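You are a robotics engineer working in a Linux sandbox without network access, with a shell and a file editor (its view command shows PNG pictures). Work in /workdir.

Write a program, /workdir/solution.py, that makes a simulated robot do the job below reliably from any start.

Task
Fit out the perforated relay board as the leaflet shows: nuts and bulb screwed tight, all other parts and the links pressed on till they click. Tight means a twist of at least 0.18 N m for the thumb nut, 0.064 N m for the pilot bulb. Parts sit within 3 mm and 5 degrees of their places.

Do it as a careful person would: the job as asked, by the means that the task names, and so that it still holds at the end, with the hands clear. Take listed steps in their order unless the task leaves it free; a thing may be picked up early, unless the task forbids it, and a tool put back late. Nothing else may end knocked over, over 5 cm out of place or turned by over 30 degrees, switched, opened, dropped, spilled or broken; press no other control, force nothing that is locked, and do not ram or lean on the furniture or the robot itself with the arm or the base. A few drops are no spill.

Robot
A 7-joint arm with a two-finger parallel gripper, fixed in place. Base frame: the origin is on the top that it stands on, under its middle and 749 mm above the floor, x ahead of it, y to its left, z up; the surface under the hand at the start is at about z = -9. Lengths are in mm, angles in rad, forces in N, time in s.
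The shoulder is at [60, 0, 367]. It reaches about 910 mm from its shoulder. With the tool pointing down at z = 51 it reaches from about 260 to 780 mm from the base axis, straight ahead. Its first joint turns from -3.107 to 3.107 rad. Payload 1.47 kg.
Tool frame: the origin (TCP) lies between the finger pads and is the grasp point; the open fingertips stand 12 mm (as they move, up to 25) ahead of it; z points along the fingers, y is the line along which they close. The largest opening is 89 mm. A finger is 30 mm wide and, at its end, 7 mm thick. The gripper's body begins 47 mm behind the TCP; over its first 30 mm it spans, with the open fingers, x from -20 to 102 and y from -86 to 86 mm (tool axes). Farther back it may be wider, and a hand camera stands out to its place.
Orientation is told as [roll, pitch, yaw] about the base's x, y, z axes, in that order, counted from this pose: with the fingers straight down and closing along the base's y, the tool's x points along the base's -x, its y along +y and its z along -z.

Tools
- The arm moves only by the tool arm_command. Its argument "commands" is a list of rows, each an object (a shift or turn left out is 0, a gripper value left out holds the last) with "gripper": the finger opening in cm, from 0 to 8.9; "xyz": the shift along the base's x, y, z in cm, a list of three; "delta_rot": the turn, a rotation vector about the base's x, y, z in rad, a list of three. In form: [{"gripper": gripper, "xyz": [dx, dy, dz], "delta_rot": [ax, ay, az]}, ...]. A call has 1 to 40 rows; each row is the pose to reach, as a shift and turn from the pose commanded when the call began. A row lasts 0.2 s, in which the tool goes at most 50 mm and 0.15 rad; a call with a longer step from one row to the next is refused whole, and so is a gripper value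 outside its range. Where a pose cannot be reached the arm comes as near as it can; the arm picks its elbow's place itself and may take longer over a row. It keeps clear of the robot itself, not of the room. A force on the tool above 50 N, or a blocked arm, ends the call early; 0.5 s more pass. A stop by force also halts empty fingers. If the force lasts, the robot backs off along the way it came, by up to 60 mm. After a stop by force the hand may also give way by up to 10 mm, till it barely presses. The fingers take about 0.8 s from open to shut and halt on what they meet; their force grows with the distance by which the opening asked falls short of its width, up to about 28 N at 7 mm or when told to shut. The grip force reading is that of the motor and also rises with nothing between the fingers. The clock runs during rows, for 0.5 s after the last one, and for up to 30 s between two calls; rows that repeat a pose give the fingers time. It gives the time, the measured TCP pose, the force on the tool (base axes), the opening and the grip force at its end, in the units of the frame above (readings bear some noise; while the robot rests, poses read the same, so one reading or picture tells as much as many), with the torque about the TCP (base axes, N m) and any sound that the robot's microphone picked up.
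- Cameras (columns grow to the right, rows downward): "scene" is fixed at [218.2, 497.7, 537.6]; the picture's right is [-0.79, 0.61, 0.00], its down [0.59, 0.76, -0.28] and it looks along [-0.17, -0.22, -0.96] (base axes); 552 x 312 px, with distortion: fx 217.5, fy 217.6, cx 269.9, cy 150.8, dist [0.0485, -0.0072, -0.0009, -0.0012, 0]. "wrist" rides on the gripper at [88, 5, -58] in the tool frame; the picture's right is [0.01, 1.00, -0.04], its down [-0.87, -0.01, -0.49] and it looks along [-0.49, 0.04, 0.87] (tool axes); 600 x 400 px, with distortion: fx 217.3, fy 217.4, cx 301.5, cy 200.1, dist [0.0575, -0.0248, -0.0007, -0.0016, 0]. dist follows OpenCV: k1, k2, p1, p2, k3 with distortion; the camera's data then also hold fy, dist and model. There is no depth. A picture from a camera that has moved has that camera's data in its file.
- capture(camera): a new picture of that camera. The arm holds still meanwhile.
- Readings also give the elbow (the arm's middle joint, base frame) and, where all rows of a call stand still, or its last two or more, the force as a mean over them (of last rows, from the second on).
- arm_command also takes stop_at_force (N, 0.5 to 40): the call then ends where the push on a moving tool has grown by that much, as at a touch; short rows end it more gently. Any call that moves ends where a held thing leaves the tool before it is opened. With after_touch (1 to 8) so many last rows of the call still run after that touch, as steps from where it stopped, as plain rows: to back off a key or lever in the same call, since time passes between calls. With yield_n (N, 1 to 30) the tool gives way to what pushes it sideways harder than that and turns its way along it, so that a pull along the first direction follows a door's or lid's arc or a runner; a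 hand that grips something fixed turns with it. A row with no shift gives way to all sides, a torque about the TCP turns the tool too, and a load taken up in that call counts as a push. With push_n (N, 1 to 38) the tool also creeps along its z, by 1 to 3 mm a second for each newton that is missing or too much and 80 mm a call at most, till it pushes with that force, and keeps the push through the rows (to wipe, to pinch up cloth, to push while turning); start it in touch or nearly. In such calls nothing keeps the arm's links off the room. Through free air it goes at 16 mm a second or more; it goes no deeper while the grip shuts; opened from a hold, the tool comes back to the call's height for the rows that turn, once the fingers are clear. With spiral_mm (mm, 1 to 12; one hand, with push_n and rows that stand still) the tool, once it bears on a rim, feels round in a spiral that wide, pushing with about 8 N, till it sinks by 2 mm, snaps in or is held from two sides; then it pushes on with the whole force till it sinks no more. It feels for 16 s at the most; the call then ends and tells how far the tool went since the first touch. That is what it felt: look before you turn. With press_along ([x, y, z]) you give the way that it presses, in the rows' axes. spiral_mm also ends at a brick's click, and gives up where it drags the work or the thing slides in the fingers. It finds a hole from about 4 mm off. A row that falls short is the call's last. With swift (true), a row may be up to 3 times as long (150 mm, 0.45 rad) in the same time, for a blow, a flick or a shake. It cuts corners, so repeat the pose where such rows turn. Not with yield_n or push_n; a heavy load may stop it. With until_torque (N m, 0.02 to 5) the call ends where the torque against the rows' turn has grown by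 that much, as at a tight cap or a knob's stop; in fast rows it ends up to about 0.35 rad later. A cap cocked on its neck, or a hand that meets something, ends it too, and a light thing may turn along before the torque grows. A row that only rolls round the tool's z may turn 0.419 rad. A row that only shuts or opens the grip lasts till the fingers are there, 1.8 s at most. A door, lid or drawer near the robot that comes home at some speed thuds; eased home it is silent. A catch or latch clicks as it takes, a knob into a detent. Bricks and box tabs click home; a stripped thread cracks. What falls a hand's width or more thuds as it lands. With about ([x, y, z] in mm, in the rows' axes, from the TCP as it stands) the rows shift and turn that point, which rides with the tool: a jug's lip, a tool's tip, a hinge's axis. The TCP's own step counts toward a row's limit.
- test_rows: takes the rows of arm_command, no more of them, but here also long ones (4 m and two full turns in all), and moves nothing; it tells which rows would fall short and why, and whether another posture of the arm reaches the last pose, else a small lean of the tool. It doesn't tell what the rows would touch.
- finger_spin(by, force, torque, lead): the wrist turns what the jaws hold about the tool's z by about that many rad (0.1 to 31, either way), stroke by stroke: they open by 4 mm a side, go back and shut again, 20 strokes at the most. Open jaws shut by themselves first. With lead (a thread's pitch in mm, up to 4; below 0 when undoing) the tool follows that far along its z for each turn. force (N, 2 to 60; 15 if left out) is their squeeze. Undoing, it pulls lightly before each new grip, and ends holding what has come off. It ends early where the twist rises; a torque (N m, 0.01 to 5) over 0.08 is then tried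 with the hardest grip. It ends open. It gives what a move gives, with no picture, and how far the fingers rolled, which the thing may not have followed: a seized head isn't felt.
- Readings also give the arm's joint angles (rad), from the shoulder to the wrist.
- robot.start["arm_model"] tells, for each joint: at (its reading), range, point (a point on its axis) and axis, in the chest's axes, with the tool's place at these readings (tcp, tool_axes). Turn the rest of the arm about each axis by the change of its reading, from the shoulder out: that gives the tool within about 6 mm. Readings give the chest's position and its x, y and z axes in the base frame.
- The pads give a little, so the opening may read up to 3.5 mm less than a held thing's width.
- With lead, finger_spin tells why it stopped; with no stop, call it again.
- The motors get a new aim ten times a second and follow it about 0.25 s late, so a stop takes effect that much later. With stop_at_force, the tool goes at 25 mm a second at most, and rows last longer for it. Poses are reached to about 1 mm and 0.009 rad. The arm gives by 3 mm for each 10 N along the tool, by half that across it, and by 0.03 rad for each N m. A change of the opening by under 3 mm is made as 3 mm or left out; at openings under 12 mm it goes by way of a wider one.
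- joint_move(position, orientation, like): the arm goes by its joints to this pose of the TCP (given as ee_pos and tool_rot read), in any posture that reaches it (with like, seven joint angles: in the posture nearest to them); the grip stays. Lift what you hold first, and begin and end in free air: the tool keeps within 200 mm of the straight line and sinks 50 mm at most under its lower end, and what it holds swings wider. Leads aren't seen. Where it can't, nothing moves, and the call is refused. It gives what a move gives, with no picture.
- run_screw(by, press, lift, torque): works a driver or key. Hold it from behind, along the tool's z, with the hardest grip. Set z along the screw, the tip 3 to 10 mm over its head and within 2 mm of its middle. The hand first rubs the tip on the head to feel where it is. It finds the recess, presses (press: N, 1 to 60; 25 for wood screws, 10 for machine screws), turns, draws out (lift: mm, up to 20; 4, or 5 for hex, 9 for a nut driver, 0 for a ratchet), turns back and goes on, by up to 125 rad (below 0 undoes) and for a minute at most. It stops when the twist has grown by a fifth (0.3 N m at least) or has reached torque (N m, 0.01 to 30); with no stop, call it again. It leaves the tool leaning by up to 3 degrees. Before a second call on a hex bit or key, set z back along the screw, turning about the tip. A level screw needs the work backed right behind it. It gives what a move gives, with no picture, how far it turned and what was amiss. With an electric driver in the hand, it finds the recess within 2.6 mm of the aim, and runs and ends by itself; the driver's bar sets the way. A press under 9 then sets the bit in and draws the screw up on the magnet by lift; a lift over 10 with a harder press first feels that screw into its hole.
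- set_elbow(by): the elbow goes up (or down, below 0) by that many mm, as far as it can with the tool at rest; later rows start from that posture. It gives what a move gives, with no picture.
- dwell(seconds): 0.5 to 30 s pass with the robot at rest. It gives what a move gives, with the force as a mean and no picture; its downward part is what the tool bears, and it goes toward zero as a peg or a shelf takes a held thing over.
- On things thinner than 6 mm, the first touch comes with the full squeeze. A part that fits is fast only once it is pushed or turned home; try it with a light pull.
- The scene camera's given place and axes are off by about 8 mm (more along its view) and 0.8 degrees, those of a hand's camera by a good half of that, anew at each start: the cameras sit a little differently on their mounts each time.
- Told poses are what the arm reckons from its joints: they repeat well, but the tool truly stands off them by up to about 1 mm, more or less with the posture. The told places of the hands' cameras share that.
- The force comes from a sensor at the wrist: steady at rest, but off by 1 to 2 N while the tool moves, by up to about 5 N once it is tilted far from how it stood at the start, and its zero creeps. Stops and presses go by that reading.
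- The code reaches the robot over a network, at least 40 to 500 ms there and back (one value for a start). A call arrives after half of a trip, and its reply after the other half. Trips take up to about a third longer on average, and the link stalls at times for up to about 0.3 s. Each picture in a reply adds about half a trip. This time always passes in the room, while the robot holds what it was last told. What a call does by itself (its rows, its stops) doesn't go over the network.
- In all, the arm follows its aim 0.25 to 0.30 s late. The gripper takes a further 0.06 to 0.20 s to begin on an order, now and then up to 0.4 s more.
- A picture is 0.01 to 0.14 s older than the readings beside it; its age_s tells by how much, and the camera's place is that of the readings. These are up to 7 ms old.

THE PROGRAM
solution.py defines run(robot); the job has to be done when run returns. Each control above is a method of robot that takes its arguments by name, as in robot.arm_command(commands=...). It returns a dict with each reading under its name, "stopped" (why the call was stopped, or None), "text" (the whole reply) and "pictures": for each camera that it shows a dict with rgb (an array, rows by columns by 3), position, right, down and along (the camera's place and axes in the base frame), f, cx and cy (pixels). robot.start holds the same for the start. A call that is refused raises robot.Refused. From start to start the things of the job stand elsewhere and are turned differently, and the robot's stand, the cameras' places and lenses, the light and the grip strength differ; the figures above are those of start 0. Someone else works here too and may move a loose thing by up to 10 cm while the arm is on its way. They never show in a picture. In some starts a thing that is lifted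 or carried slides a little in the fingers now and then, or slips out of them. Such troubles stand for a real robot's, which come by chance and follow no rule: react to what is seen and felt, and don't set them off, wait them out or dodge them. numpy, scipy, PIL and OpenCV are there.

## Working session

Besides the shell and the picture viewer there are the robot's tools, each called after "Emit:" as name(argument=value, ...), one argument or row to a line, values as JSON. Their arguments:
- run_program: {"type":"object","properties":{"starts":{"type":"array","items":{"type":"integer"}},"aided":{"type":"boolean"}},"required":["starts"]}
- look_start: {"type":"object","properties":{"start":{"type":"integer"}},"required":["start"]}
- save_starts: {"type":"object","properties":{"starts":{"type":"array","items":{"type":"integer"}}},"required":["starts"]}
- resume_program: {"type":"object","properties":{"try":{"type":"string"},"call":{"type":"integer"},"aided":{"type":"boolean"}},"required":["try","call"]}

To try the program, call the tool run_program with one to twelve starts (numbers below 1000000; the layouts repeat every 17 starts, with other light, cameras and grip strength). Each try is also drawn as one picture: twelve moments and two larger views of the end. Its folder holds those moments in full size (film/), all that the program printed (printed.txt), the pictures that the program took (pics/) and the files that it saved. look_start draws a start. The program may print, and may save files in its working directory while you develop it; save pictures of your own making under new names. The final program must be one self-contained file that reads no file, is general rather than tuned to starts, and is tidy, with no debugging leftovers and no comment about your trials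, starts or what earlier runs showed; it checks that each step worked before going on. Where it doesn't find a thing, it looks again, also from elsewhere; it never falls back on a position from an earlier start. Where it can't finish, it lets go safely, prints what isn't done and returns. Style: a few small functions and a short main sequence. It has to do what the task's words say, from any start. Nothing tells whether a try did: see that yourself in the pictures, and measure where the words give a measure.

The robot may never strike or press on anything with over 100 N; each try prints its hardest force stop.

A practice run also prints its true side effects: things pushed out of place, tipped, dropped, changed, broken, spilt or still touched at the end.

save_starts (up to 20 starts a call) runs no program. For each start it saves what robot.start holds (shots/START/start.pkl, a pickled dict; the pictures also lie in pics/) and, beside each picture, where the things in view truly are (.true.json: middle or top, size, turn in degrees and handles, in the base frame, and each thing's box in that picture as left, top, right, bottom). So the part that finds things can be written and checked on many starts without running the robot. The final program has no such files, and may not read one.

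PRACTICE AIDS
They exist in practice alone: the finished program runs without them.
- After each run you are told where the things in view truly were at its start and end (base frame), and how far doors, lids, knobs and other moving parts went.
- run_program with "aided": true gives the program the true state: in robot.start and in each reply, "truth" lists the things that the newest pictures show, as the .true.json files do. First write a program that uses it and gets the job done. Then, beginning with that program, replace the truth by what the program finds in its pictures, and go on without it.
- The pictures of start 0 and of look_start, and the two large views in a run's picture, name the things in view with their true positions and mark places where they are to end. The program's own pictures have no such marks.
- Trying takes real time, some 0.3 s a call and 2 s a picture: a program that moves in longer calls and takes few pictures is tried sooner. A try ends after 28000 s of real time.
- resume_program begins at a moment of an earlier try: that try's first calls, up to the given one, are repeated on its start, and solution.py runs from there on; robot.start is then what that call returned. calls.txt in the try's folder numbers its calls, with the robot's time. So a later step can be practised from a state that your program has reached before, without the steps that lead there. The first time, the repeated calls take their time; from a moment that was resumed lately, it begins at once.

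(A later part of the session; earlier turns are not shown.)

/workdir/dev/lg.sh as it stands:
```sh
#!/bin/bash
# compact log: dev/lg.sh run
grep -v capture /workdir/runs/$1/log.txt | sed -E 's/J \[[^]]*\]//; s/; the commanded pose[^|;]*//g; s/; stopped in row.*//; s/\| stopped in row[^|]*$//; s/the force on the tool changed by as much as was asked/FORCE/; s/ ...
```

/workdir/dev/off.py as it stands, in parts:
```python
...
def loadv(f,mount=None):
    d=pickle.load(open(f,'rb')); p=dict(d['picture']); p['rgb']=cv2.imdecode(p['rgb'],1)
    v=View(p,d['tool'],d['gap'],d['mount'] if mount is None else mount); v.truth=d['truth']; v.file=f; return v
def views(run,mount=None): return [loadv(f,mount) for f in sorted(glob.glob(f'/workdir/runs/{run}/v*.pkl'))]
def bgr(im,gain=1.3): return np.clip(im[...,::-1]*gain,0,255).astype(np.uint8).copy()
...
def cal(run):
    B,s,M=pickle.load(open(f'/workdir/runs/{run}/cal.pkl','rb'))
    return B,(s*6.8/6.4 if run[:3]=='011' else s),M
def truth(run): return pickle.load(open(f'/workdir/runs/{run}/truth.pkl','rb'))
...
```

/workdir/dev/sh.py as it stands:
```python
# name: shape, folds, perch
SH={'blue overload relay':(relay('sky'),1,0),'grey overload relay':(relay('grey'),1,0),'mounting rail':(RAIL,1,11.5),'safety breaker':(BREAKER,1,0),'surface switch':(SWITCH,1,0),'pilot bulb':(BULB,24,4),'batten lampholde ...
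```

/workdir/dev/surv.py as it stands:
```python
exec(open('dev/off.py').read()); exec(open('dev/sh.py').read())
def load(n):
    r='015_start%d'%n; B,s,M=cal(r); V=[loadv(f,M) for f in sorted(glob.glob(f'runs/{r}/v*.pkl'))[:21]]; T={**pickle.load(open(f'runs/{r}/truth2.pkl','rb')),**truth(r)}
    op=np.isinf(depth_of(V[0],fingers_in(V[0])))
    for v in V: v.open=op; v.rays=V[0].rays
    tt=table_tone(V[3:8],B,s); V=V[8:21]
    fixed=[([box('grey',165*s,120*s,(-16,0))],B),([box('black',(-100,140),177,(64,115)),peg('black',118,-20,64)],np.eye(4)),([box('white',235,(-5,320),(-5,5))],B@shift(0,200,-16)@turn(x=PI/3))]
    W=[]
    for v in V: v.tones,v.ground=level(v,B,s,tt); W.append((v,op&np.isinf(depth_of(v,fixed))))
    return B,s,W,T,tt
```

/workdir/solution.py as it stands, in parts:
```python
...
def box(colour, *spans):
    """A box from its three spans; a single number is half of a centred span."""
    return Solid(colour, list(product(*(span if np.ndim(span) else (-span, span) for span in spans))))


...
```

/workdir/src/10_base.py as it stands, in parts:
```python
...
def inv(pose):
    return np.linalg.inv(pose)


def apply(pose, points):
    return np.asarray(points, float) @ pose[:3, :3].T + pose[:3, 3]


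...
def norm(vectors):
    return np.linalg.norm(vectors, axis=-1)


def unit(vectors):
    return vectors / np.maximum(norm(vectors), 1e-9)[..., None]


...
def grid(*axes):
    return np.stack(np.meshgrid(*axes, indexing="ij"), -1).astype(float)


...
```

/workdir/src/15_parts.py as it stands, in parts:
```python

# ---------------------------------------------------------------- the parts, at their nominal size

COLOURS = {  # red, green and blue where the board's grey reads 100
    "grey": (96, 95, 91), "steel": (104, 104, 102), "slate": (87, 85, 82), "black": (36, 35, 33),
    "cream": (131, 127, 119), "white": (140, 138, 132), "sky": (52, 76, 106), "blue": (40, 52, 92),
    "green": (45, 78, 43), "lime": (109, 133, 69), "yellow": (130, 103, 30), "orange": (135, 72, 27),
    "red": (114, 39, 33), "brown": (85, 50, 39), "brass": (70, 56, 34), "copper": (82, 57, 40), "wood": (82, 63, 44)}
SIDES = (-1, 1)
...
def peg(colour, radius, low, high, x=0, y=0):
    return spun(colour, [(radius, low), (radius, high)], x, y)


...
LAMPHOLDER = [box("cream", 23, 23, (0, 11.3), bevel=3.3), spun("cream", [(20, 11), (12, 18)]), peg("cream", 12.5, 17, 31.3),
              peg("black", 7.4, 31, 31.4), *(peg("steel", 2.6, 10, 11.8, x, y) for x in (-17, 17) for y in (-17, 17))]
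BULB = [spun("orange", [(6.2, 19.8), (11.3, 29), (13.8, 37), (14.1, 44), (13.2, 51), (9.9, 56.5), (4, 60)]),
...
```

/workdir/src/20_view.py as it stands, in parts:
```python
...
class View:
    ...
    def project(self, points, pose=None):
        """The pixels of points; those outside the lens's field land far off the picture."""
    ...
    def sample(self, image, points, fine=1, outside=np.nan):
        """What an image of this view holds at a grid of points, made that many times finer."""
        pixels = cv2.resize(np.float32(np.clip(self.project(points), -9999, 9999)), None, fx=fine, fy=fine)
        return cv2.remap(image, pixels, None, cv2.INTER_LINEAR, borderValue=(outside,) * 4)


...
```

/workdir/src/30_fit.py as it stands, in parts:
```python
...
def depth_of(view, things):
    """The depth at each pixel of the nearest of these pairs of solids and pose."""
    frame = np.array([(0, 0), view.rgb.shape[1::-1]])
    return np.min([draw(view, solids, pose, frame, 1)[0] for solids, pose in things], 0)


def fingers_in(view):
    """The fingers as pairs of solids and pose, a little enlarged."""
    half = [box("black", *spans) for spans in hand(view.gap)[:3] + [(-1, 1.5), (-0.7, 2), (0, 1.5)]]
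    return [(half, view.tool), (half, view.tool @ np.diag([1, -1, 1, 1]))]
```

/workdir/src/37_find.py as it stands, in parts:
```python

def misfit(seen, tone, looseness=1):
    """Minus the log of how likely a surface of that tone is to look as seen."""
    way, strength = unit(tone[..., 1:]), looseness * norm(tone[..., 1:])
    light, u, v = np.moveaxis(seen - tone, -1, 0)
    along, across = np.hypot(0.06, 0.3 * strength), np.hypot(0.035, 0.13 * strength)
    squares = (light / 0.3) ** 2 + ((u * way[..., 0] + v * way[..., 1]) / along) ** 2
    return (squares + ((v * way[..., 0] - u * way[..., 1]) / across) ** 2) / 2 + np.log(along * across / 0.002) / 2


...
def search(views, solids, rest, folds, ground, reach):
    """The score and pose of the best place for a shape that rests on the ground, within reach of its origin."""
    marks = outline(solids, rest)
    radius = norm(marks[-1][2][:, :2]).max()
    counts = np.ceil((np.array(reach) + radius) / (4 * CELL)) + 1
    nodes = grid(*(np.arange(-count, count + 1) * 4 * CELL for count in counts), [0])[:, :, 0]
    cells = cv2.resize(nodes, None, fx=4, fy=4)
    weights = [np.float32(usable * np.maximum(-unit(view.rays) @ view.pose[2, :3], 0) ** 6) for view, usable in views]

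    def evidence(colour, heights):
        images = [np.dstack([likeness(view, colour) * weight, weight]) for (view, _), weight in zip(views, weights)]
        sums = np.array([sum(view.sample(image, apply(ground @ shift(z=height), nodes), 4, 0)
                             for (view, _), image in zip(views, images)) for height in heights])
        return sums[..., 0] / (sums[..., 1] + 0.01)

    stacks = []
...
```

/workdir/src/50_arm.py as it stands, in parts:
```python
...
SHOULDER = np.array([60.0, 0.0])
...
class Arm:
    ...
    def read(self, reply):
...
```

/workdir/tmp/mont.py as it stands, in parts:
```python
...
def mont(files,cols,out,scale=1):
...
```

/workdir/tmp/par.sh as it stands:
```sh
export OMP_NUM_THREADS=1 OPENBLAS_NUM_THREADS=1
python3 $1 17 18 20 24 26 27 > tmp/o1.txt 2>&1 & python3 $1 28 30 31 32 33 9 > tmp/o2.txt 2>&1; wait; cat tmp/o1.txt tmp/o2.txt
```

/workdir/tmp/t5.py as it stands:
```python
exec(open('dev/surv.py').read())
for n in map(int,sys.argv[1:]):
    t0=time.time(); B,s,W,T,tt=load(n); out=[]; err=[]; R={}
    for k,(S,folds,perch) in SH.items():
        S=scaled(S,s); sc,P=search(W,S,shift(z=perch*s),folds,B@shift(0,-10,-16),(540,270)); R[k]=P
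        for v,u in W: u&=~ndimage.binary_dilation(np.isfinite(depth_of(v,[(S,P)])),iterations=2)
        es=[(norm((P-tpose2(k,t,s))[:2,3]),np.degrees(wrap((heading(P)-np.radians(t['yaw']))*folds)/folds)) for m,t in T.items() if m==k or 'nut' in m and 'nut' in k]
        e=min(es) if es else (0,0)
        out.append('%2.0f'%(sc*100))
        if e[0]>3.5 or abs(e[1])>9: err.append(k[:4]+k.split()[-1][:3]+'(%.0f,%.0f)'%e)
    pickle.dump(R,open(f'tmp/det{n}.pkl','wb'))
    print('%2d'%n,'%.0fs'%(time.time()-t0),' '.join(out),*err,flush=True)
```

View /workdir/tmp/a.png

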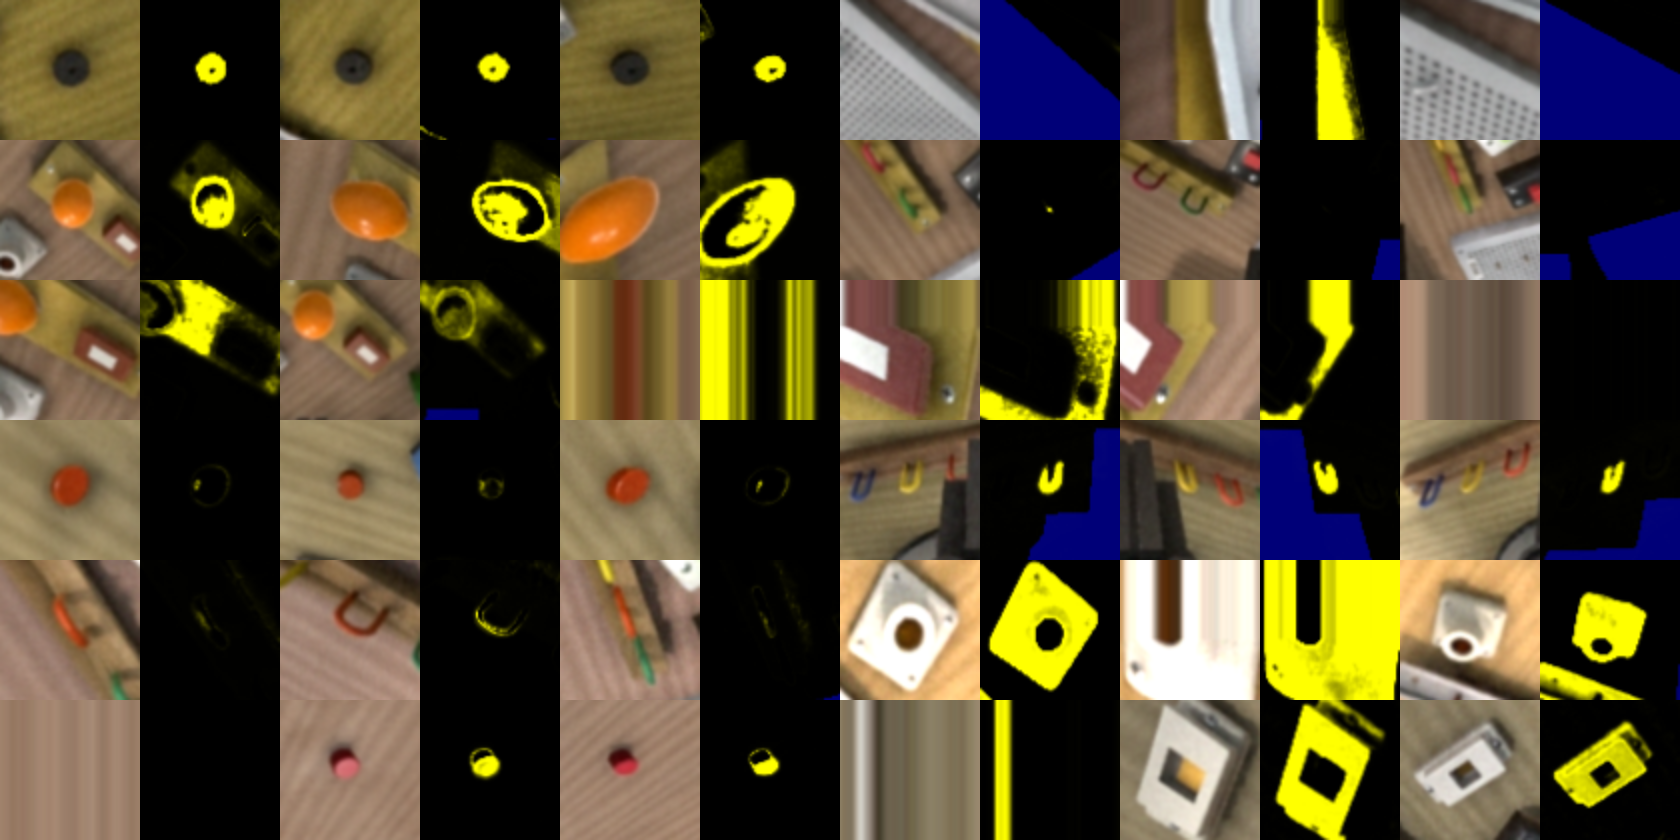

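```bash
cd /workdir && python3 - <<'E'
s=open('src/37_find.py').read()
a=s.index('def misfit'); b=s.index('# ------')
s=s[:a]+'''def hues(rgb):
    """Log brightness and two colour contrasts that stay steady on strong colours too."""
    light = np.float32(rgb).mean(-1, keepdims=True) + 6
    return np.concatenate([np.log(light), np.float32(rgb) @ TONE[1:].T / light], -1)


def misfit(seen, hue, looseness=1):
    """Minus the log of how likely a surface of that hue is to look as seen."""
    way, strength = unit(hue[..., 1:]), looseness * norm(hue[..., 1:])
    light, u, v = np.moveaxis(seen - hue, -1, 0)
    along, across = np.hypot(0.06, 0.3 * strength), np.hypot(0.035, 0.14 * strength)
    squares = (light / 0.3) ** 2 + ((u * way[..., 0] + v * way[..., 1]) / along) ** 2
    return (squares + ((v * way[..., 0] - u * way[..., 1]) / across) ** 2) / 2 + np.log(along * across / 0.002) / 2


def likeness(view, colour):
    """For each pixel, how well this colour explains it against the best of all colours and the ground."""
    if not hasattr(view, "like"):
        seen, ground = (hues(np.exp(t @ np.float32(inv(TONE).T)) * 106 - 6) for t in (view.tones, view.ground))
        costs = {name: misfit(seen, hues(rgb)) for name, rgb in COLOURS.items()}
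        costs["wood"] -= 0.7
        least = np.min([*costs.values(), misfit(seen, ground + np.float32([-0.1, 0.01, 0]), 0.4) - 1], 0).clip(max=5)
        view.like = {name: np.float16(np.exp(least - cost)) for name, cost in costs.items()}
    return view.like[colour]


'''+s[b:]
s=s.replace("0) ** 6)","0) ** 4)").replace("(sums[..., 1] + 0.01)","np.maximum(sums[..., 1], 1.3)")
open('src/37_find.py','w').write(s)
s=open('src/15_parts.py').read()
s=s.replace('peg("black", 7.4, 31, 31.4)','peg("bronze", 7.4, 31, 31.4)').replace('"copper": (82, 57, 40),','"bronze": (38, 21, 7), "copper": (82, 57, 40),\n   ').replace('"brass": (70, 56, 34)','"brass": (80, 62, 32)')
open('src/15_parts.py','w').write(s)
E
echo "       br gr ra bk sw bu lh fb bb gb ca sb rc rl gl bl yl n0 n1 wc"; bash tmp/par.sh tmp/t5.py
```

```text
       br gr ra bk sw bu lh fb bb gb ca sb rc rl gl bl yl n0 n1 wc
17 20s 56 46 73 78 90 89 77 59 71 80 78 81 97 89 78 87 91 97 49 71 thum1(263,5)
18 19s 53 64 71 81 95 84 83 66 82 84 91 94 98 92 92 87 82 100 88 99 mounrai(4,0) yelllin(1,9)
20 19s 47 61 73 88 86 91 79 70 82 89 91 90 100 87 96 90 87 100 99 92
24 20s 41 62 87 85 87 93 79 63 82 85 86 86 99 92 97 96 94 99 65 101 thum1(526,-2)
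26 17s 62 64 84 85 92 86 79 60 80 78 90 75 97 91 58 82 81 99 87 86 greelin(4,0)
27 20s 51 32 76 88 89 39 87 69 84 80 92 86 74 56 66 71 76 92 86 100 greyblo(4,2) red cov(5,7) red lin(6,-85) bluelin(5,-85) yelllin(706,-85)
28 20s 61 53 82 85 93 95 78 69 84 94 95 89 99 52 45 62 67 100 99 92 red lin(6,-68) bluelin(4,0)
30 19s 53 52 74 77 94 88 79 59 78 81 85 83 91 81 57 87 93 92 65 99 thum1(6,-6)
31 19s 53 61 80 78 91 91 83 68 84 72 93 92 100 93 63 80 85 99 98 94
32 21s 62 58 90 80 89 89 83 69 80 80 92 68 91 88 98 94 87 97 76 101 greyblo(737,-19) thum1(151,1)
33 20s 51 53 75 88 97 95 84 63 76 75 86 88 98 77 47 73 73 99 92 99 greelin(5,-0) yelllin(5,-17)
 9 20s 58 61 88 88 91 90 84 62 89 87 90 82 100 82 95 93 94 98 86 98
```

```bash
cd /workdir
grep -h finger_ runs/012_start12/log.txt runs/014_start12/log.txt | cut -c1-520 | head -9; dev/lg.sh 014_start12 | sed -n '/blue overload/,/green terminal block/p' | cut -c1-230 | head -48
```

```text
68 146 192.9 finger_ by=25 torque=0.25 lead=1.5 -> [423.9 -2.7 50.9] [0.026 0.014 -0.548] F [0.2 0.1 -0.2] [0.01 0.03 -0.01] g 36.3 0.2 J [0.7 0.5 -0.6 2.5 1.0 0.3 2.9] |  | mean force: [0.12, 0.18, -0.22] ; fingers rolled: 18.85 ; strokes: 7
70 193 253.1 finger_ by=25 torque=0.25 lead=1.5 -> [422.3 -1.4 49.8] [0.016 0.0 -0.389] F [0.0 -0.3 -0.2] [0.05 0.0 -0.02] g 37.1 0.1 J [0.7 0.5 -0.6 2.5 1.0 0.3 2.8] |  | mean force: [0.02, -0.09, -0.29] ; fingers rolled: 15.533 ; strokes: 6
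72 236 308.2 finger_ by=25 torque=0.25 lead=1.5 -> [423.3 -2.2 49.0] [-0.028 0.003 -3.115] F [-0.4 0.1 -0.3] [-0.01 -0.05 -0.01] g 36.7 0.0 J [-0.0 0.4 0.0 2.6 0.1 0.2 -0.1] | the twist at the wrist rose to the torque asked for | mean force: [-0.28, 0.0, -0.21] ; fingers rolled: 9.896 ; strokes: 6 ; stopped: the twist at the wrist rose to the torque asked for
91 298 393.7 finger_ by=25 torque=0.25 lead=1.5 -> [291.4 -228.8 52.4] [-0.009 -0.012 -1.227] F [0.0 0.3 0.0] [-0.05 0.02 -0.03] g 36.3 0.1 J [0.2 0.5 -0.8 2.6 1.2 0.4 2.7] |  | mean force: [0.0, 0.19, -0.88] ; fingers rolled: 19.548 ; strokes: 7
93 342 454.1 finger_ by=25 torque=0.25 lead=1.5 -> [290.9 -227.8 50.6] [-0.002 0.005 -1.227] F [-0.2 0.3 -0.3] [-0.03 0.0 -0.01] g 36.3 0.0 J [0.2 0.5 -0.8 2.6 1.2 0.4 2.7] |  | mean force: [0.0, 0.21, -0.21] ; fingers rolled: 15.708 ; strokes: 6
95 381 500.2 finger_ by=25 torque=0.25 lead=1.5 -> [291.1 -228.3 50.1] [0.009 0.007 -0.115] F [-0.1 -0.1 0.0] [0.01 0.0 -0.02] g 36.7 0.0 J [0.1 0.4 -0.6 2.6 1.0 0.3 1.7] | the twist at the wrist rose to the torque asked for | mean force: [0.1, 0.14, -0.05] ; fingers rolled: 8.552 ; strokes: 5 ; stopped: the twist at the wrist rose to the torque asked for
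311 629 1049.7 finger_ by=25 torque=0.1 lead=2.0 -> [207.9 -151.2 79.0] [-0.002 -0.007 2.524] F [-0.2 0.4 -0.5] [0.0 -0.01 -0.01] g 40.6 0.0 J [-0.6 -0.1 -0.3 3.1 -0.2 0.1 -0.1] | the twist at the wrist rose to the torque asked for | mean force: [-0.13, 0.4, -0.45] ; heard: snap ; fingers rolled: 10.367 ; strokes: 6 ; stopped: the twist at the wrist rose to the torque asked for
 # ===== blue overload relay
24 555.4 n11 [182.6 192.9 16.3] [-0.02 -0.01 -0.3 ] g5.87 -> [573.8 149.6 143.3] [0.004 -0.004 2.32] F [-0.3 0.4 -0.3] [-0.06 -0.04 -0.01] g 58.9 0.0 | | 
26 557.0 n4 [ -0.2 -0.3 -35.1] [-0. -0. 0.] g5.87 -> [574.0 149.0 108.0] [0.0 -0.002 2.321] F [-0.2 0.3 0.0] [-0.03 -0.03 -0.01] g 58.9 0.1 | | 
27 559.8 n11 [ -0.2 -0. -43.8] [-0. -0. 0.] stop_at_force=8 -> [574.3 149.0 64.2] [0.0 -0.002 2.321] F [-0.1 0.0 -0.1] [-0.01 -0.02 -0.01] g 58.9 0.0 | | 
29 561.6 n1 [-0.2 -0. -0. ] [-0. -0. 0.] g0.0 -> [574.3 149.0 64.4] [-0.002 -0.002 2.319] F [0.0 0.5 0.0] [-0.07 -0.04 -0.01] g 44.1 28.0 | | 
31 563.3 n5 [-0.2 -0. 24.9] [-0. 0. 0.] -> [573.3 149.0 89.0] [0.0 -0.002 2.319] F [-0.2 0.2 -1.2] [-0.02 -0.03 -0.02] g 44.1 27.8 | | 
32 564.7 n4 [ 0. -0. 45.] [-0. -0. 0.] -> [573.6 148.8 134.0] [0.0 -0.002 2.319] F [-0.1 0.1 -1.4] [-0.02 -0.01 -0.02] g 44.1 27.8 | | 
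34 568.5 n15 [-209.6 -252.1 -36.5] [-0. -0. 0.29] -> [364.1 -103.2 97.6] [0.004 0.003 2.615] F [0.0 0.2 -1.3] [-0.04 0.01 -0.02] g 44.1 28.8 | | 
 # blue overload relay on board [-14.7 51.95 17.41] yaw 0.4 tilt 0
36 569.8 n3 [-0.1 -0. -3.9] [ 0. -0. -0.] -> [363.3 -103.4 93.5] [-0.005 0.006 2.614] F [0.1 0.4 -1.2] [-0.06 0.02 -0.02] g 44.1 27.8 | | 
 # goal [ 363.77 -103.22 80.12]
37 571.9 n12 [ 0. 0. -18.] [-0. -0. 0.] stop_at_force=4 -> [363.6 -103.3 87.6] [-0.005 0.007 2.614] F [0.4 -0.1 0.2] [-0.06 0.01 -0.02] g 44.1 27.4 | row 7: FORCE
 # left 7.5 off [ 0.16 -0.1 ] [ 0.26 0.36 -0.21] mean None
38 589.0 n3 [0. 0. 0.] [-0. -0. 0.] push_n=10 spiral_mm=3 -> [361.0 -103.8 86.0] [-0.012 0.025 2.613] F [6.2 -0.1 3.8] [-0.1 -0.41 -0.01] g 44.1 27.6 | | ; went: [-3.1, -0.3, -0.7]
 # left 5.9 off [ 1.91 -2.09] [ 0.66 1.4 -0.16] mean [0.54, -1.05, 6.55]
 # blue overload relay on board [-12.76 50.69 5.06] yaw 0.4 tilt 2
40 591.2 n16 [ 0. 0. -16.] [-0. -0. 0.] stop_at_force=14 -> [362.5 -103.4 84.7] [-0.016 0.023 2.613] F [-0.7 0.5 2.6] [-0.02 0.0 -0.02] g 44.1 27.4 | row 7: FORCE
 # left 4.6 off [ 0.8 -1. ] [ 0.89 1.28 -0.17] mean None
41 593.8 n16 [ 0. 0. -16.] [ 0. 0. -0.] stop_at_force=24 -> [363.4 -103.8 83.8] [-0.014 0.026 2.613] F [0.1 -0.5 4.4] [-0.11 -0.03 -0.02] g 44.1 27.6 | row 10: FORCE
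 # left 3.7 off [ 0.69 -0.02] [ 0.78 1.45 -0.17] mean None
42 597.6 n16 [ 0. 0. -16.] [ 0. 0. -0.] stop_at_force=36 -> [364.4 -104.0 76.9] [-0.01 0.031 2.611] F [-6.1 2.8 32.3] [-0.27 0.35 0.06] g 44.1 27.5 | | heard: snap
 # left -3.2 off [0.36 0.94] [ 0.55 1.74 -0.05] mean None
43 598.6 n2 [0. 0. 9.] [-0. -0. -0.] -> [364.4 -104.1 77.0] [-0.012 0.031 2.613] F [3.7 -1.3 1.3] [-0.23 0.01 0.04] g 44.1 27.6 | | 
 # left -3.1 off [0.45 0.99] [ 0.66 1.74 -0.17] mean None
44 600.7 n1 [0. 0. 0.] [ 0. 0. -0.] g4.81 -> [364.3 -104.0 76.9] [-0.012 0.031 2.613] F [-0.1 0.3 0.1] [-0.04 -0.01 -0.01] g 48.0 0.1 | | 
45 602.7 n7 [ 0. 0. 50.] [ 0. 0. -0.] -> [362.1 -103.6 125.8] [-0.016 0.025 2.613] F [-0.1 0.3 -0.1] [-0.04 -0.02 -0.01] g 48.0 0.1 | | 
 # blue overload relay on board [-13.8 52.46 -0.09] yaw 0.4 tilt 0
 # ===== blue terminal block
47 606.4 n15 [-224.1 -253.4 -22.4] [ 0.01 0.03 -1.06] g6.06 -> [137.7 -357.5 103.1] [0.0 -0.002 1.552] F [0.2 0.1 0.0] [-0.02 0.03 -0.01] g 60.8 0.0 | | 
48 608.0 joint_m position=[ 137.7 -357.5 103.1] orientation=[ 0. -0. 1.55] like=[-1.36 0.17 0. 2.63 0. 0.34 0.23] -> [137.5 -357.7 103.3] [0.003 0.0 1.552] F [-0.1 0.3 -0.1] [-0.03 -0.01 -0.03] g 60.8 0.0 | | 
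50 609.5 n4 [ 0.5 0.7 -34.9] [-0. -0. 0.] g6.06 -> [137.9 -356.4 68.6] [-0.002 0.0 1.552] F [-0.1 0.6 0.1] [-0.09 -0.02 -0.02] g 60.8 0.1 | | 
51 611.7 n8 [ 0.1 -0.3 -28.9] [0. 0. 0.] stop_at_force=8 -> [138.1 -357.2 39.6] [-0.002 0.0 1.552] F [-0.1 0.2 0.1] [-0.03 -0.01 -0.01] g 60.8 0.1 | | 
53 613.6 n1 [-0. 0.1 0. ] [0. 0. 0.] g0.0 -> [138.2 -357.2 39.7] [-0.002 0.0 1.552] F [0.0 0.4 0.3] [-0.06 -0.02 -0.01] g 46.4 28.5 | | 
55 615.3 n5 [-0. 0.1 25. ] [0. 0. 0.] -> [138.1 -356.6 64.1] [-0.002 0.0 1.552] F [-0.3 0.4 -0.3] [-0.05 -0.03 -0.02] g 46.4 27.5 | | 
56 616.7 n4 [-0. -0.1 45.1] [0. 0. 0.] -> [138.5 -356.7 109.8] [-0.002 0.0 1.552] F [-0.1 0.4 -0.3] [-0.04 -0.01 -0.01] g 46.4 27.7 | | 
58 620.4 n15 [184.3 183.4 -36.6] [ 0. -0. -0.51] -> [322.9 -173.3 72.8] [0.0 -0.002 1.042] F [0.0 0.2 -0.4] [-0.03 0.01 -0.01] g 46.4 27.5 | | 
 # blue terminal block on board [69.24 52.18 17.45] yaw 0.4 tilt 0
60 621.8 n3 [-0.1 -0.1 -3.8] [-0. 0. -0.] -> [322.9 -173.4 68.6] [0.0 -0.002 1.042] F [0.0 0.4 -0.1] [-0.06 0.0 -0.01] g 46.4 27.4 | | 
 # goal [ 322.46 -173.55 55.56]
61 624.3 n12 [ 0. 0. -18.] [-0. 0. 0.] stop_at_force=4 -> [322.5 -174.0 57.5] [0.0 -0.002 1.042] F [0.1 0.3 0.8] [-0.04 -0.02 0.0] g 46.4 28.4 | row 10: FORCE
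 # left 1.9 off [0.37 0.27] [-0.04 -0.09 -0.14] mean None
 # blue terminal block on board [70.14 52.69 2. ] yaw 0.4 tilt 0
63 626.1 n16 [ 0. 0. -16.] [-0. -0. 0.] stop_at_force=14 -> [322.8 -174.2 57.5] [0.0 -0.002 1.042] F [-0.5 0.5 1.9] [-0.04 -0.02 -0.01] g 46.4 27.0 | row 6: FORCE
 # left 1.9 off [0.39 0.63] [-0.04 -0.09 -0.14] mean None
64 628.5 n16 [ 0. 0. -16.] [-0. -0. 0.] stop_at_force=24 -> [323.1 -173.6 56.3] [-0.002 0.002 1.044] F [0.1 0.8 -0.2] [-0.06 0.01 0.0] g 46.4 27.6 | row 9: FORCE| heard: snap 
 # left 0.7 off [-0.28 0.58] [ 0.08 0.14 -0.26] mean None
65 629.5 n1 [0. 0. 0.] [-0. -0. -0.] g5.04 -> [323.1 -173.6 56.3] [-0.002 0.0 1.044] F [0.1 0.3 0.2] [-0.04 0.01 -0.01] g 50.3 0.1 | | 
66 631.5 n7 [ 0. 0. 50.] [-0. -0. -0.] -> [322.3 -173.2 106.3] [-0.002 0.0 1.044] F [0.0 0.2 -0.2] [-0.03 0.01 0.0] g 50.3 0.1 | | 
```

```bash
cd /workdir && grep -oh "the commanded pose[^|;]*" runs/01[234]_start12/log.txt | sed -E 's/[0-9.-]+/N/g' | sort | uniq -c; dev/lg.sh 014_start12 | sed -n '/===== red dial/,/===== white/p;/===== pilot/,$p' | grep -v -E "^[0-9]+ [0-9.]+ n[0-9]+ \[[^]]*\] \[[^]]*\] (g[0-9.]+ )?-> .*\| \| $" | cut -c1-210 | head -36; cut -d'|' -f2 runs/01[2345]*/log.txt | grep -v -E '^ *#|capture' | sed -E 's/[0-9.-]+/N/g' | sort | uniq -c
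```

```text
     11 the commanded pose is now the measured one
     11 the commanded pose is now the measured one 
     48 the commanded pose now lies on the row's line, as far along as the tool got
     48 the commanded pose now lies on the row's line, as far along as the tool got 
 # ===== red dial cover
91 675.9 joint_m position=[591.7 220.8 72.4] orientation=[ 0. -0. -2.57] like=[ 0.39 0.73 -0. 1.77 -0. 0.64 -0.18] -> [591.8 220.6 72.8] [0.0 0.002 -2.568] F [0.3 0.2 -0.1] [-0.01 0.04 -0.01] g 29.6 0.1 | | 
94 679.0 n5 [ 0.1 0.1 -11.5] [0. 0. 0.] stop_at_force=8 -> [591.0 221.0 25.5] [0.002 -0.006 -2.562] F [0.0 0.5 0.0] [-0.06 0.0 -0.01] g 29.6 0.0 | | 
 # red dial cover on board [-97.22 63.1 93.56] yaw -90.6 tilt 0
 # goal [414.21 -39.38 120.64]
104 690.7 n9 [ 0. 0. -13.] [-0. -0. -0.] stop_at_force=4 -> [415.2 -39.0 121.4] [0.0 0.003 2.609] F [0.5 0.4 0.2] [-0.05 0.02 -0.01] g 15.2 27.6 | row 8: FORCE
 # left 0.8 off [-0.83 0.66] [-0.03 0.14 0.07] mean None
 # red dial cover on board [-97.74 63.98 82.23] yaw -90.6 tilt 0
106 693.3 n16 [ 0. 0. -16.] [ 0. -0. -0.] stop_at_force=14 -> [415.8 -39.6 120.0] [-0.002 -0.001 2.609] F [0.0 -0.6 0.8] [-0.07 0.0 -0.01] g 15.2 27.7 | row 9: FORCE| heard: snap 
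 # left -0.6 off [-0.62 1.48] [ 0.09 -0.09 0.07] mean None
 # red dial cover on board [-97.74 63.98 80.17] yaw -90.6 tilt 1
 # ===== white dial cover
 # ===== pilot bulb
298 987.9 n9 [ -0.1 0. -34.1] [-0. -0. 0.] stop_at_force=8 -> [233.4 -488.8 55.1] [0.0 -0.004 2.094] F [0.0 0.6 -0.3] [-0.04 0.02 0.0] g 41.7 0.0 | | 
 # REFUSED joint_move it found no way there; nothing moved
306 998.3 set_elb by=150 -> [207.7 -150.8 102.7] [0.0 0.005 2.611] F [0.0 0.5 -0.4] [-0.03 0.04 -0.01] g 27.3 27.8 | | out of reach, approached as far as the arm can: row 1
 # pilot bulb on board [109.7 -61.38 36.07] yaw 29.4 tilt 0
 # goal [ 207.3 -150.95 83.39]
309 1002.9 n14 [ 0. 0. -20.] [0. 0. 0.] stop_at_force=4 -> [206.7 -151.2 83.6] [0.0 0.003 2.611] F [0.3 0.8 0.0] [0.02 -0.04 -0.02] g 27.3 27.8 | row 12: FORCE| heard: pop 
 # left 0.2 off [ 0.52 -0.39] [-0.03 0.14 -0.04] mean None
 # pilot bulb on board [110.23 -62.28 16.51] yaw 30.4 tilt 0
311 1049.7 finger_ by=25 torque=0.1 lead=2.0 -> [207.9 -151.2 79.0] [-0.002 -0.007 2.524] F [-0.2 0.4 -0.5] [0.0 -0.01 -0.01] g 40.6 0.0 | the twist at the wrist rose to the torque asked for | ; heard: snap ; f
 # left -4.4 off [-0.08 0.64] [ 0.1 -0.43 4.95] mean [-0.13, 0.4, -0.45]
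 # pilot bulb on board [110.23 -62.28 16.51] yaw 30.4 tilt 0
 # ===== fuse carrier
317 1058.7 n6 [ -0.1 0. -16.5] [ 0. -0. -0.] stop_at_force=8 -> [187.8 -462.4 45.8] [0.002 0.0 2.623] F [0.0 0.5 -0.4] [-0.03 0.02 0.0] g 33.1 0.0 | | 
 # fuse carrier on board [-118.65 -63.01 24.64] yaw 0.4 tilt 0
 # goal [319.51 39.96 59.4 ]
327 1070.3 n12 [ 0. 0. -17.] [-0. -0. -0.] stop_at_force=4 -> [319.9 39.7 70.3] [0.0 0.0 2.613] F [-0.1 0.0 0.8] [-0.02 0.0 -0.01] g 19.1 27.5 | row 4: FORCE
 # left 10.9 off [0.02 0.48] [-0.03 -0.04 -0.15] mean None
328 1078.8 n3 [0. 0. 0.] [0. 0. 0.] push_n=10 spiral_mm=3 -> [319.6 40.0 67.7] [0.01 0.011 2.604] F [-0.5 -1.4 3.6] [-0.09 0.02 -0.01] g 19.1 27.4 | row 3: SANK| ; went: [-0.6, 0.4, -2.4] 
 # left 8.3 off [-0.09 0.06] [-0.6 0.59 0.36] mean [-0.5, 0.14, 7.33]
 # fuse carrier on board [-117.76 -62.49 16.4 ] yaw -0.6 tilt 1
330 1081.1 n8 [0. 0. 0.] [-0. -0. -0.] push_n=14 yield_n=2 -> [319.5 39.8 66.2] [0.009 0.012 2.604] F [-1.6 -0.6 13.8] [-0.06 0.06 0.01] g 19.1 27.9 | | 
 # left 6.8 off [0.14 0.08] [-0.54 0.65 0.36] mean [-2.24, -0.44, 12.92]
331 1083.3 n8 [0. 0. 0.] [ 0. -0. 0.] push_n=24 yield_n=2 -> [319.5 39.4 62.4] [0.002 0.007 2.604] F [-3.1 1.1 25.8] [-0.05 0.16 -0.03] g 19.1 28.0 | | ; heard: snap
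   1038   
      8  stopped in row N: it sank and bears again, or is held from two sides; the commanded pose is now the measured one 
      1  stopped in row N: the arm was blocked (hand on something outside); the commanded pose is now the measured one 
     72  stopped in row N: the force on the tool changed by as much as was asked; the commanded pose now lies on the row's line, as far along as the tool got 
      2  stopped in row N: the force on the tool passed its limit at N N (the readings are from after the stop); the commanded pose is now the measured one 
      3  the twist at the wrist rose to the torque asked for 
```

```bash
cd /workdir && cat > tmp/t8.py <<'E'
exec(open('dev/off.py').read())
ims=[]
ST=[box('black',(-100,140),177,(64,115)),peg('black',118,-20,64)]
def wire(im,v,S,P,c=(0,255,255)):
    for o in S:
        h=ConvexHull(o.corners)
        for i,sx in enumerate(h.simplices):
            for k in range(3):
                if h.equations[i,:3]@h.equations[h.neighbors[i,k],:3]<.9:
                    a,b=o.corners[np.delete(sx,k)]; u=v.project(apply(P,np.linspace(a,b,12))); 
                    if abs(u).max()<3000: cv2.polylines(im,[np.int32(u*16)],False,c,1,cv2.LINE_AA,4)
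for n in (17,24,32):
    r='015_start%d'%n; B,s,M=cal(r); T=truth(r); t=min((T[k] for k in T if 'nut' in k),key=lambda t:norm(t['centre'][:2]-SHOULDER)); c=np.array(t['centre']); print(n,c,B[:3,3])
    V=views(r,M); V=[v for v in V if (abs(v.project(c)-v.centre)<[250,150]).all() and not (abs(v.project(c)[0]-285)<50 and v.project(c)[1]>235)]
    V.sort(key=lambda v:norm(v.pose[:3,3]-c))
    for v in V[:3]:
        im=bgr(v.rgb**.6*12,1); wire(im,v,ST,np.eye(4)); cv2.circle(im,tuple(np.int32(v.project(c)).tolist()),22,(0,0,255)); ims.append(im)
mont(ims,3,'tmp/a.png')
E
python3 tmp/t8.py; sed -n '/^def wire/,/polylines/p' tmp/t8.py >> dev/off.py
```

```text
17 [190. -78.   1.] [221.95 241.71   7.61]
24 [   3. -172.    4.] [ 256.39 -193.85   11.55]
32 [189.   3.   3.] [328.43 246.8    9.91]
```

View /workdir/tmp/a.png

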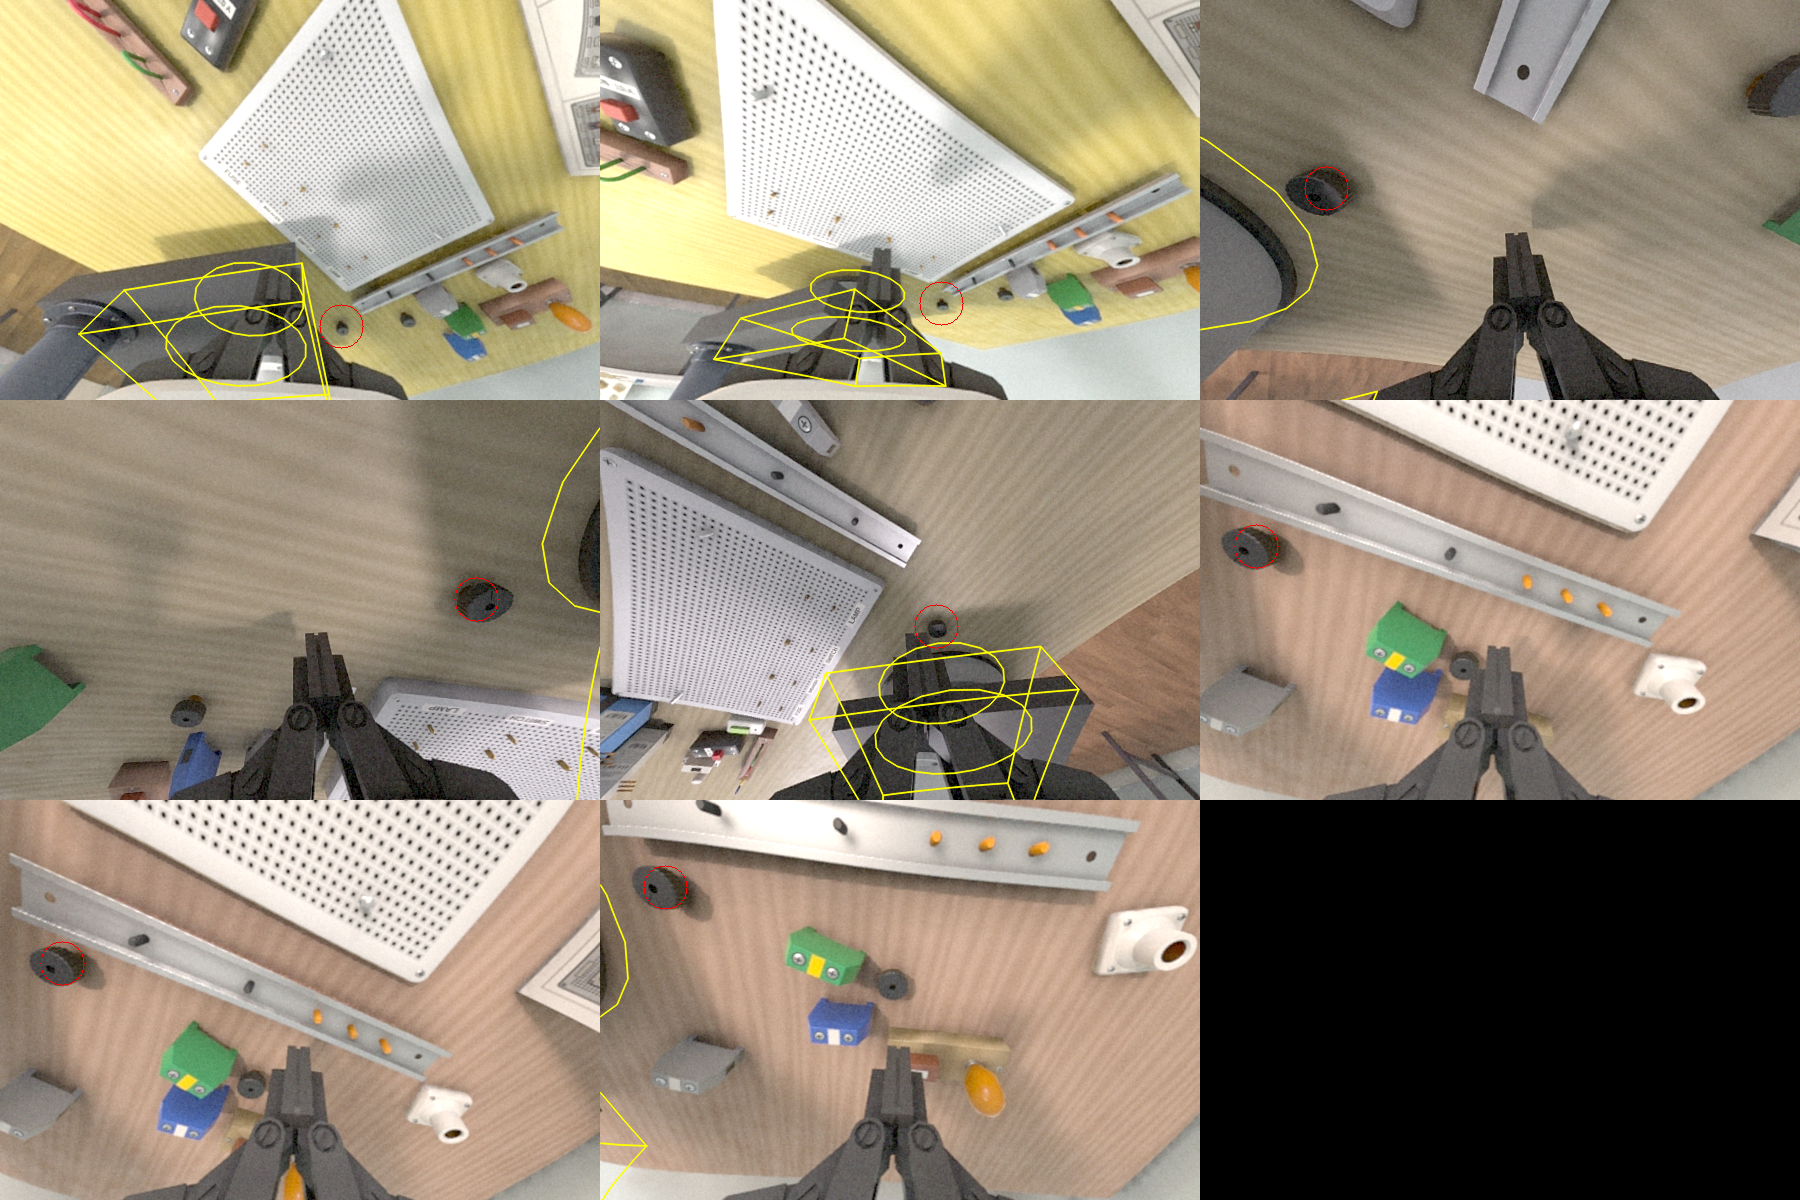

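```bash
cd /workdir && cat > tmp/t8.py <<'E'
exec(open('dev/off.py').read())
ims=[]
for n in (17,24,32):
    r='015_start%d'%n; B,s,M=cal(r); V=[loadv(f,M) for f in sorted(glob.glob(f'runs/{r}/v*.pkl'))[:45]]
    op=np.isinf(depth_of(V[0],fingers_in(V[0])))
    ims_=[np.float32(np.where(op,np.log(v.rgb.mean(2)+3)-np.log(np.median(v.rgb[:250].mean(2))),np.nan)) for v in V]
    def sl(P):
        a=np.array([v.sample(i,P) for v,i in zip(V,ims_)]); a=np.sort(np.nan_to_num(a,nan=-3),0)[-2]
        im=np.dstack([np.uint8(np.clip((a+1.3)*150,0,255))]*3)
        im[::50]=(0,0,255); im[:,::50]=(0,0,255); return im
    ys=np.arange(-250,300.)
    ims.append(np.vstack([sl(grid(np.arange(-150,200),ys,[z])[:,:,0]) for z in (5,90)]+[sl(grid([100],ys,np.arange(200,-20,-1))[0].transpose(1,0,2).copy()),sl(grid(ys,[0],np.arange(200,-20,-1))[:,0].transpose(1,0,2).copy())]))
mont(ims,3,'tmp/a.png')
print(pickle.load(open('shots/0/start.pkl','rb'))['arm_model'])
E
python3 tmp/t8.py
```

```text
{'at': [1.4748, 0.11013, 0.10315, 2.14257, -0.01484, 0.88907, -1.55579], 'range': [[-3.05433, 3.05433], [-2.02458, 2.05949], [-3.05433, 3.05433], [-0.05236, 3.15905], [-3.05433, 3.05433], [-1.65806, 3.10669], [-3.05433, 3.05433]], 'point': [[60.0, 0.0, 0.0], [60.0, 0.0, 0.0], [63.1, 32.1, 291.3], [62.7, 84.3, 285.5], [58.9, 399.1, 130.0], [58.9, 399.1, 130.0], [57.7, 475.1, 33.0]], 'axis': [[0.0, 0.0, 1.0], [-0.9954, 0.0959, 0.0], [0.0105, 0.1094, 0.9939], [-0.9999, -0.0065, 0.0113], [-0.0121, 0.7766, -0.6298], [-0.9999, -0.0159, -0.0003], [0.0003, 0.0004, -1.0]], 'slides': [False, False, False, False, False, False, False], 'tcp': [57.8, 475.2, -116.8], 'tool_axes': [[-1.0, -0.0008, -0.0003], [-0.0008, 1.0, 0.0004], [0.0003, 0.0004, -1.0]]}
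```

View /workdir/tmp/a.png

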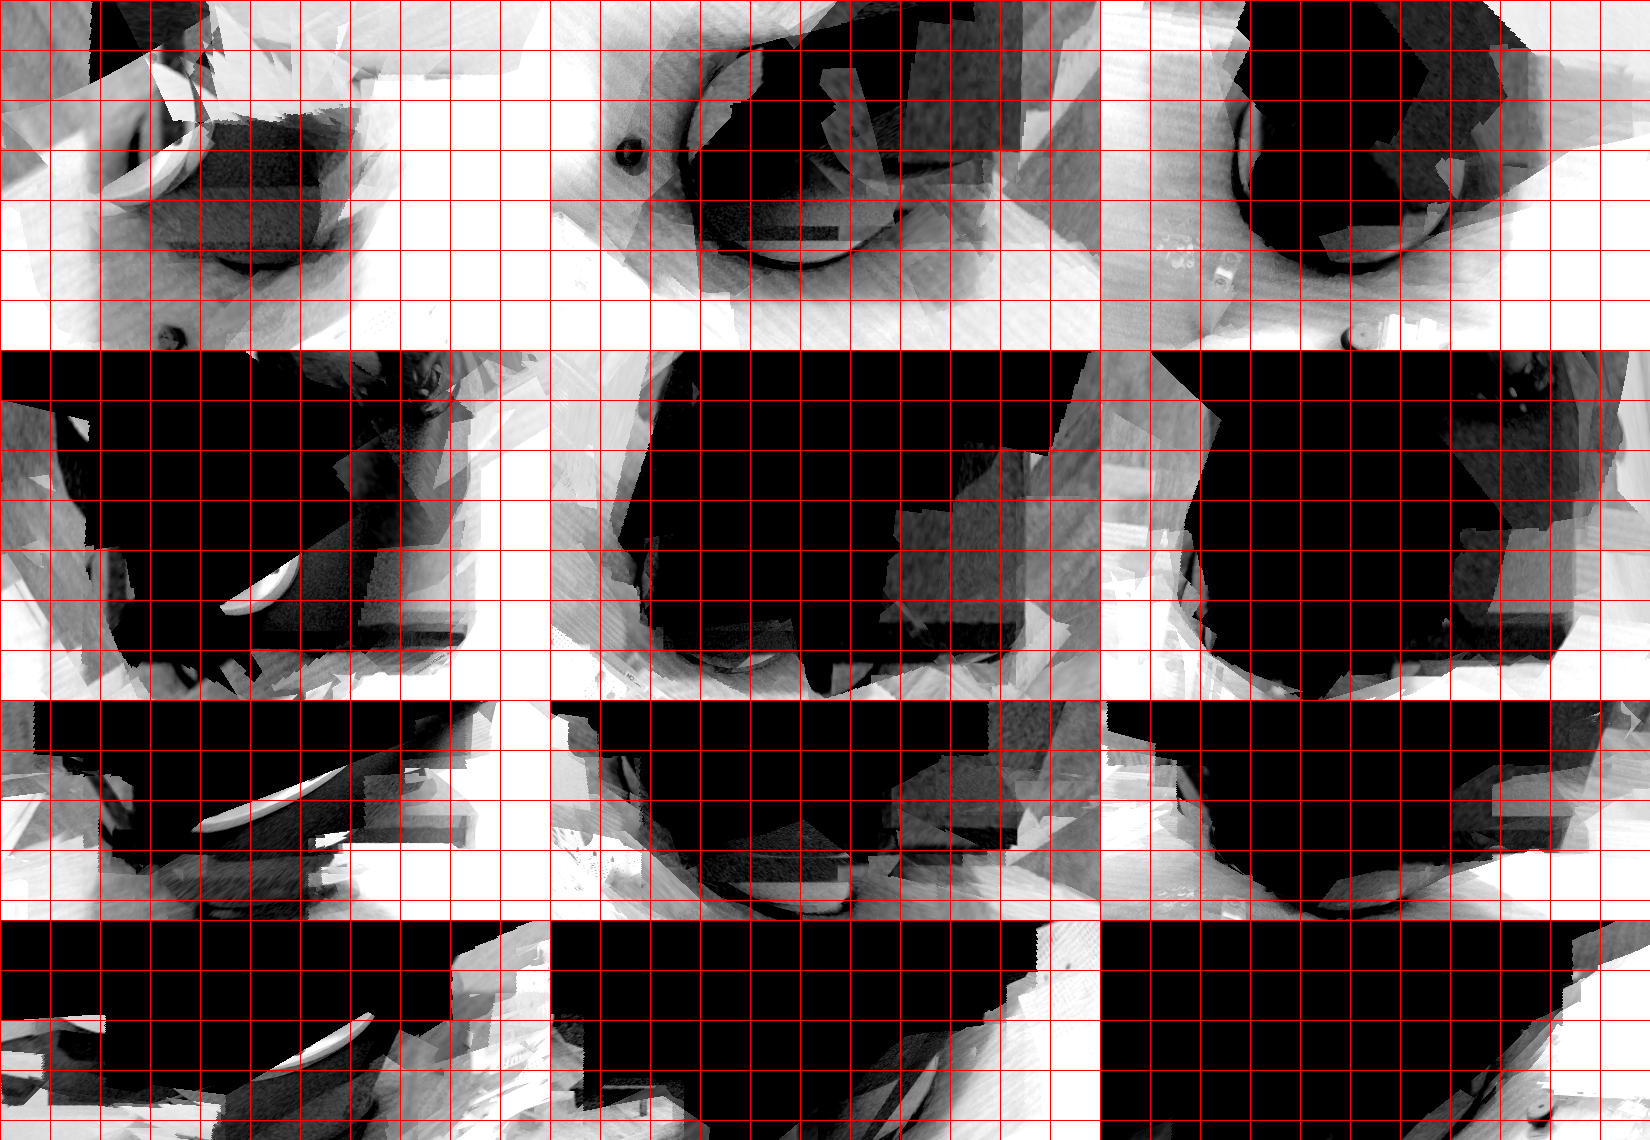

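```bash
cd /workdir && cat > tmp/t8.py <<'E'
exec(open('dev/off.py').read())
ims=[]
ST=[box('black',(-140,138),(-90,220),(64,115)),peg('black',116,-10,10),box('black',85,85,(0,64)),peg('black',28,115,500,0,165)]
for n,idx in ((17,(1,8,20)),(24,(0,4,20))):
    r='015_start%d'%n; B,s,M=cal(r); F=sorted(glob.glob(f'runs/{r}/v*.pkl'))
    for i in idx:
        v=loadv(F[i],M); im=bgr(v.rgb**.6*12,1); wire(im,v,ST,np.eye(4)); ims.append(im[150:])
mont(ims,3,'tmp/a.png')
E
python3 tmp/t8.py
```

```text
(no output)
```

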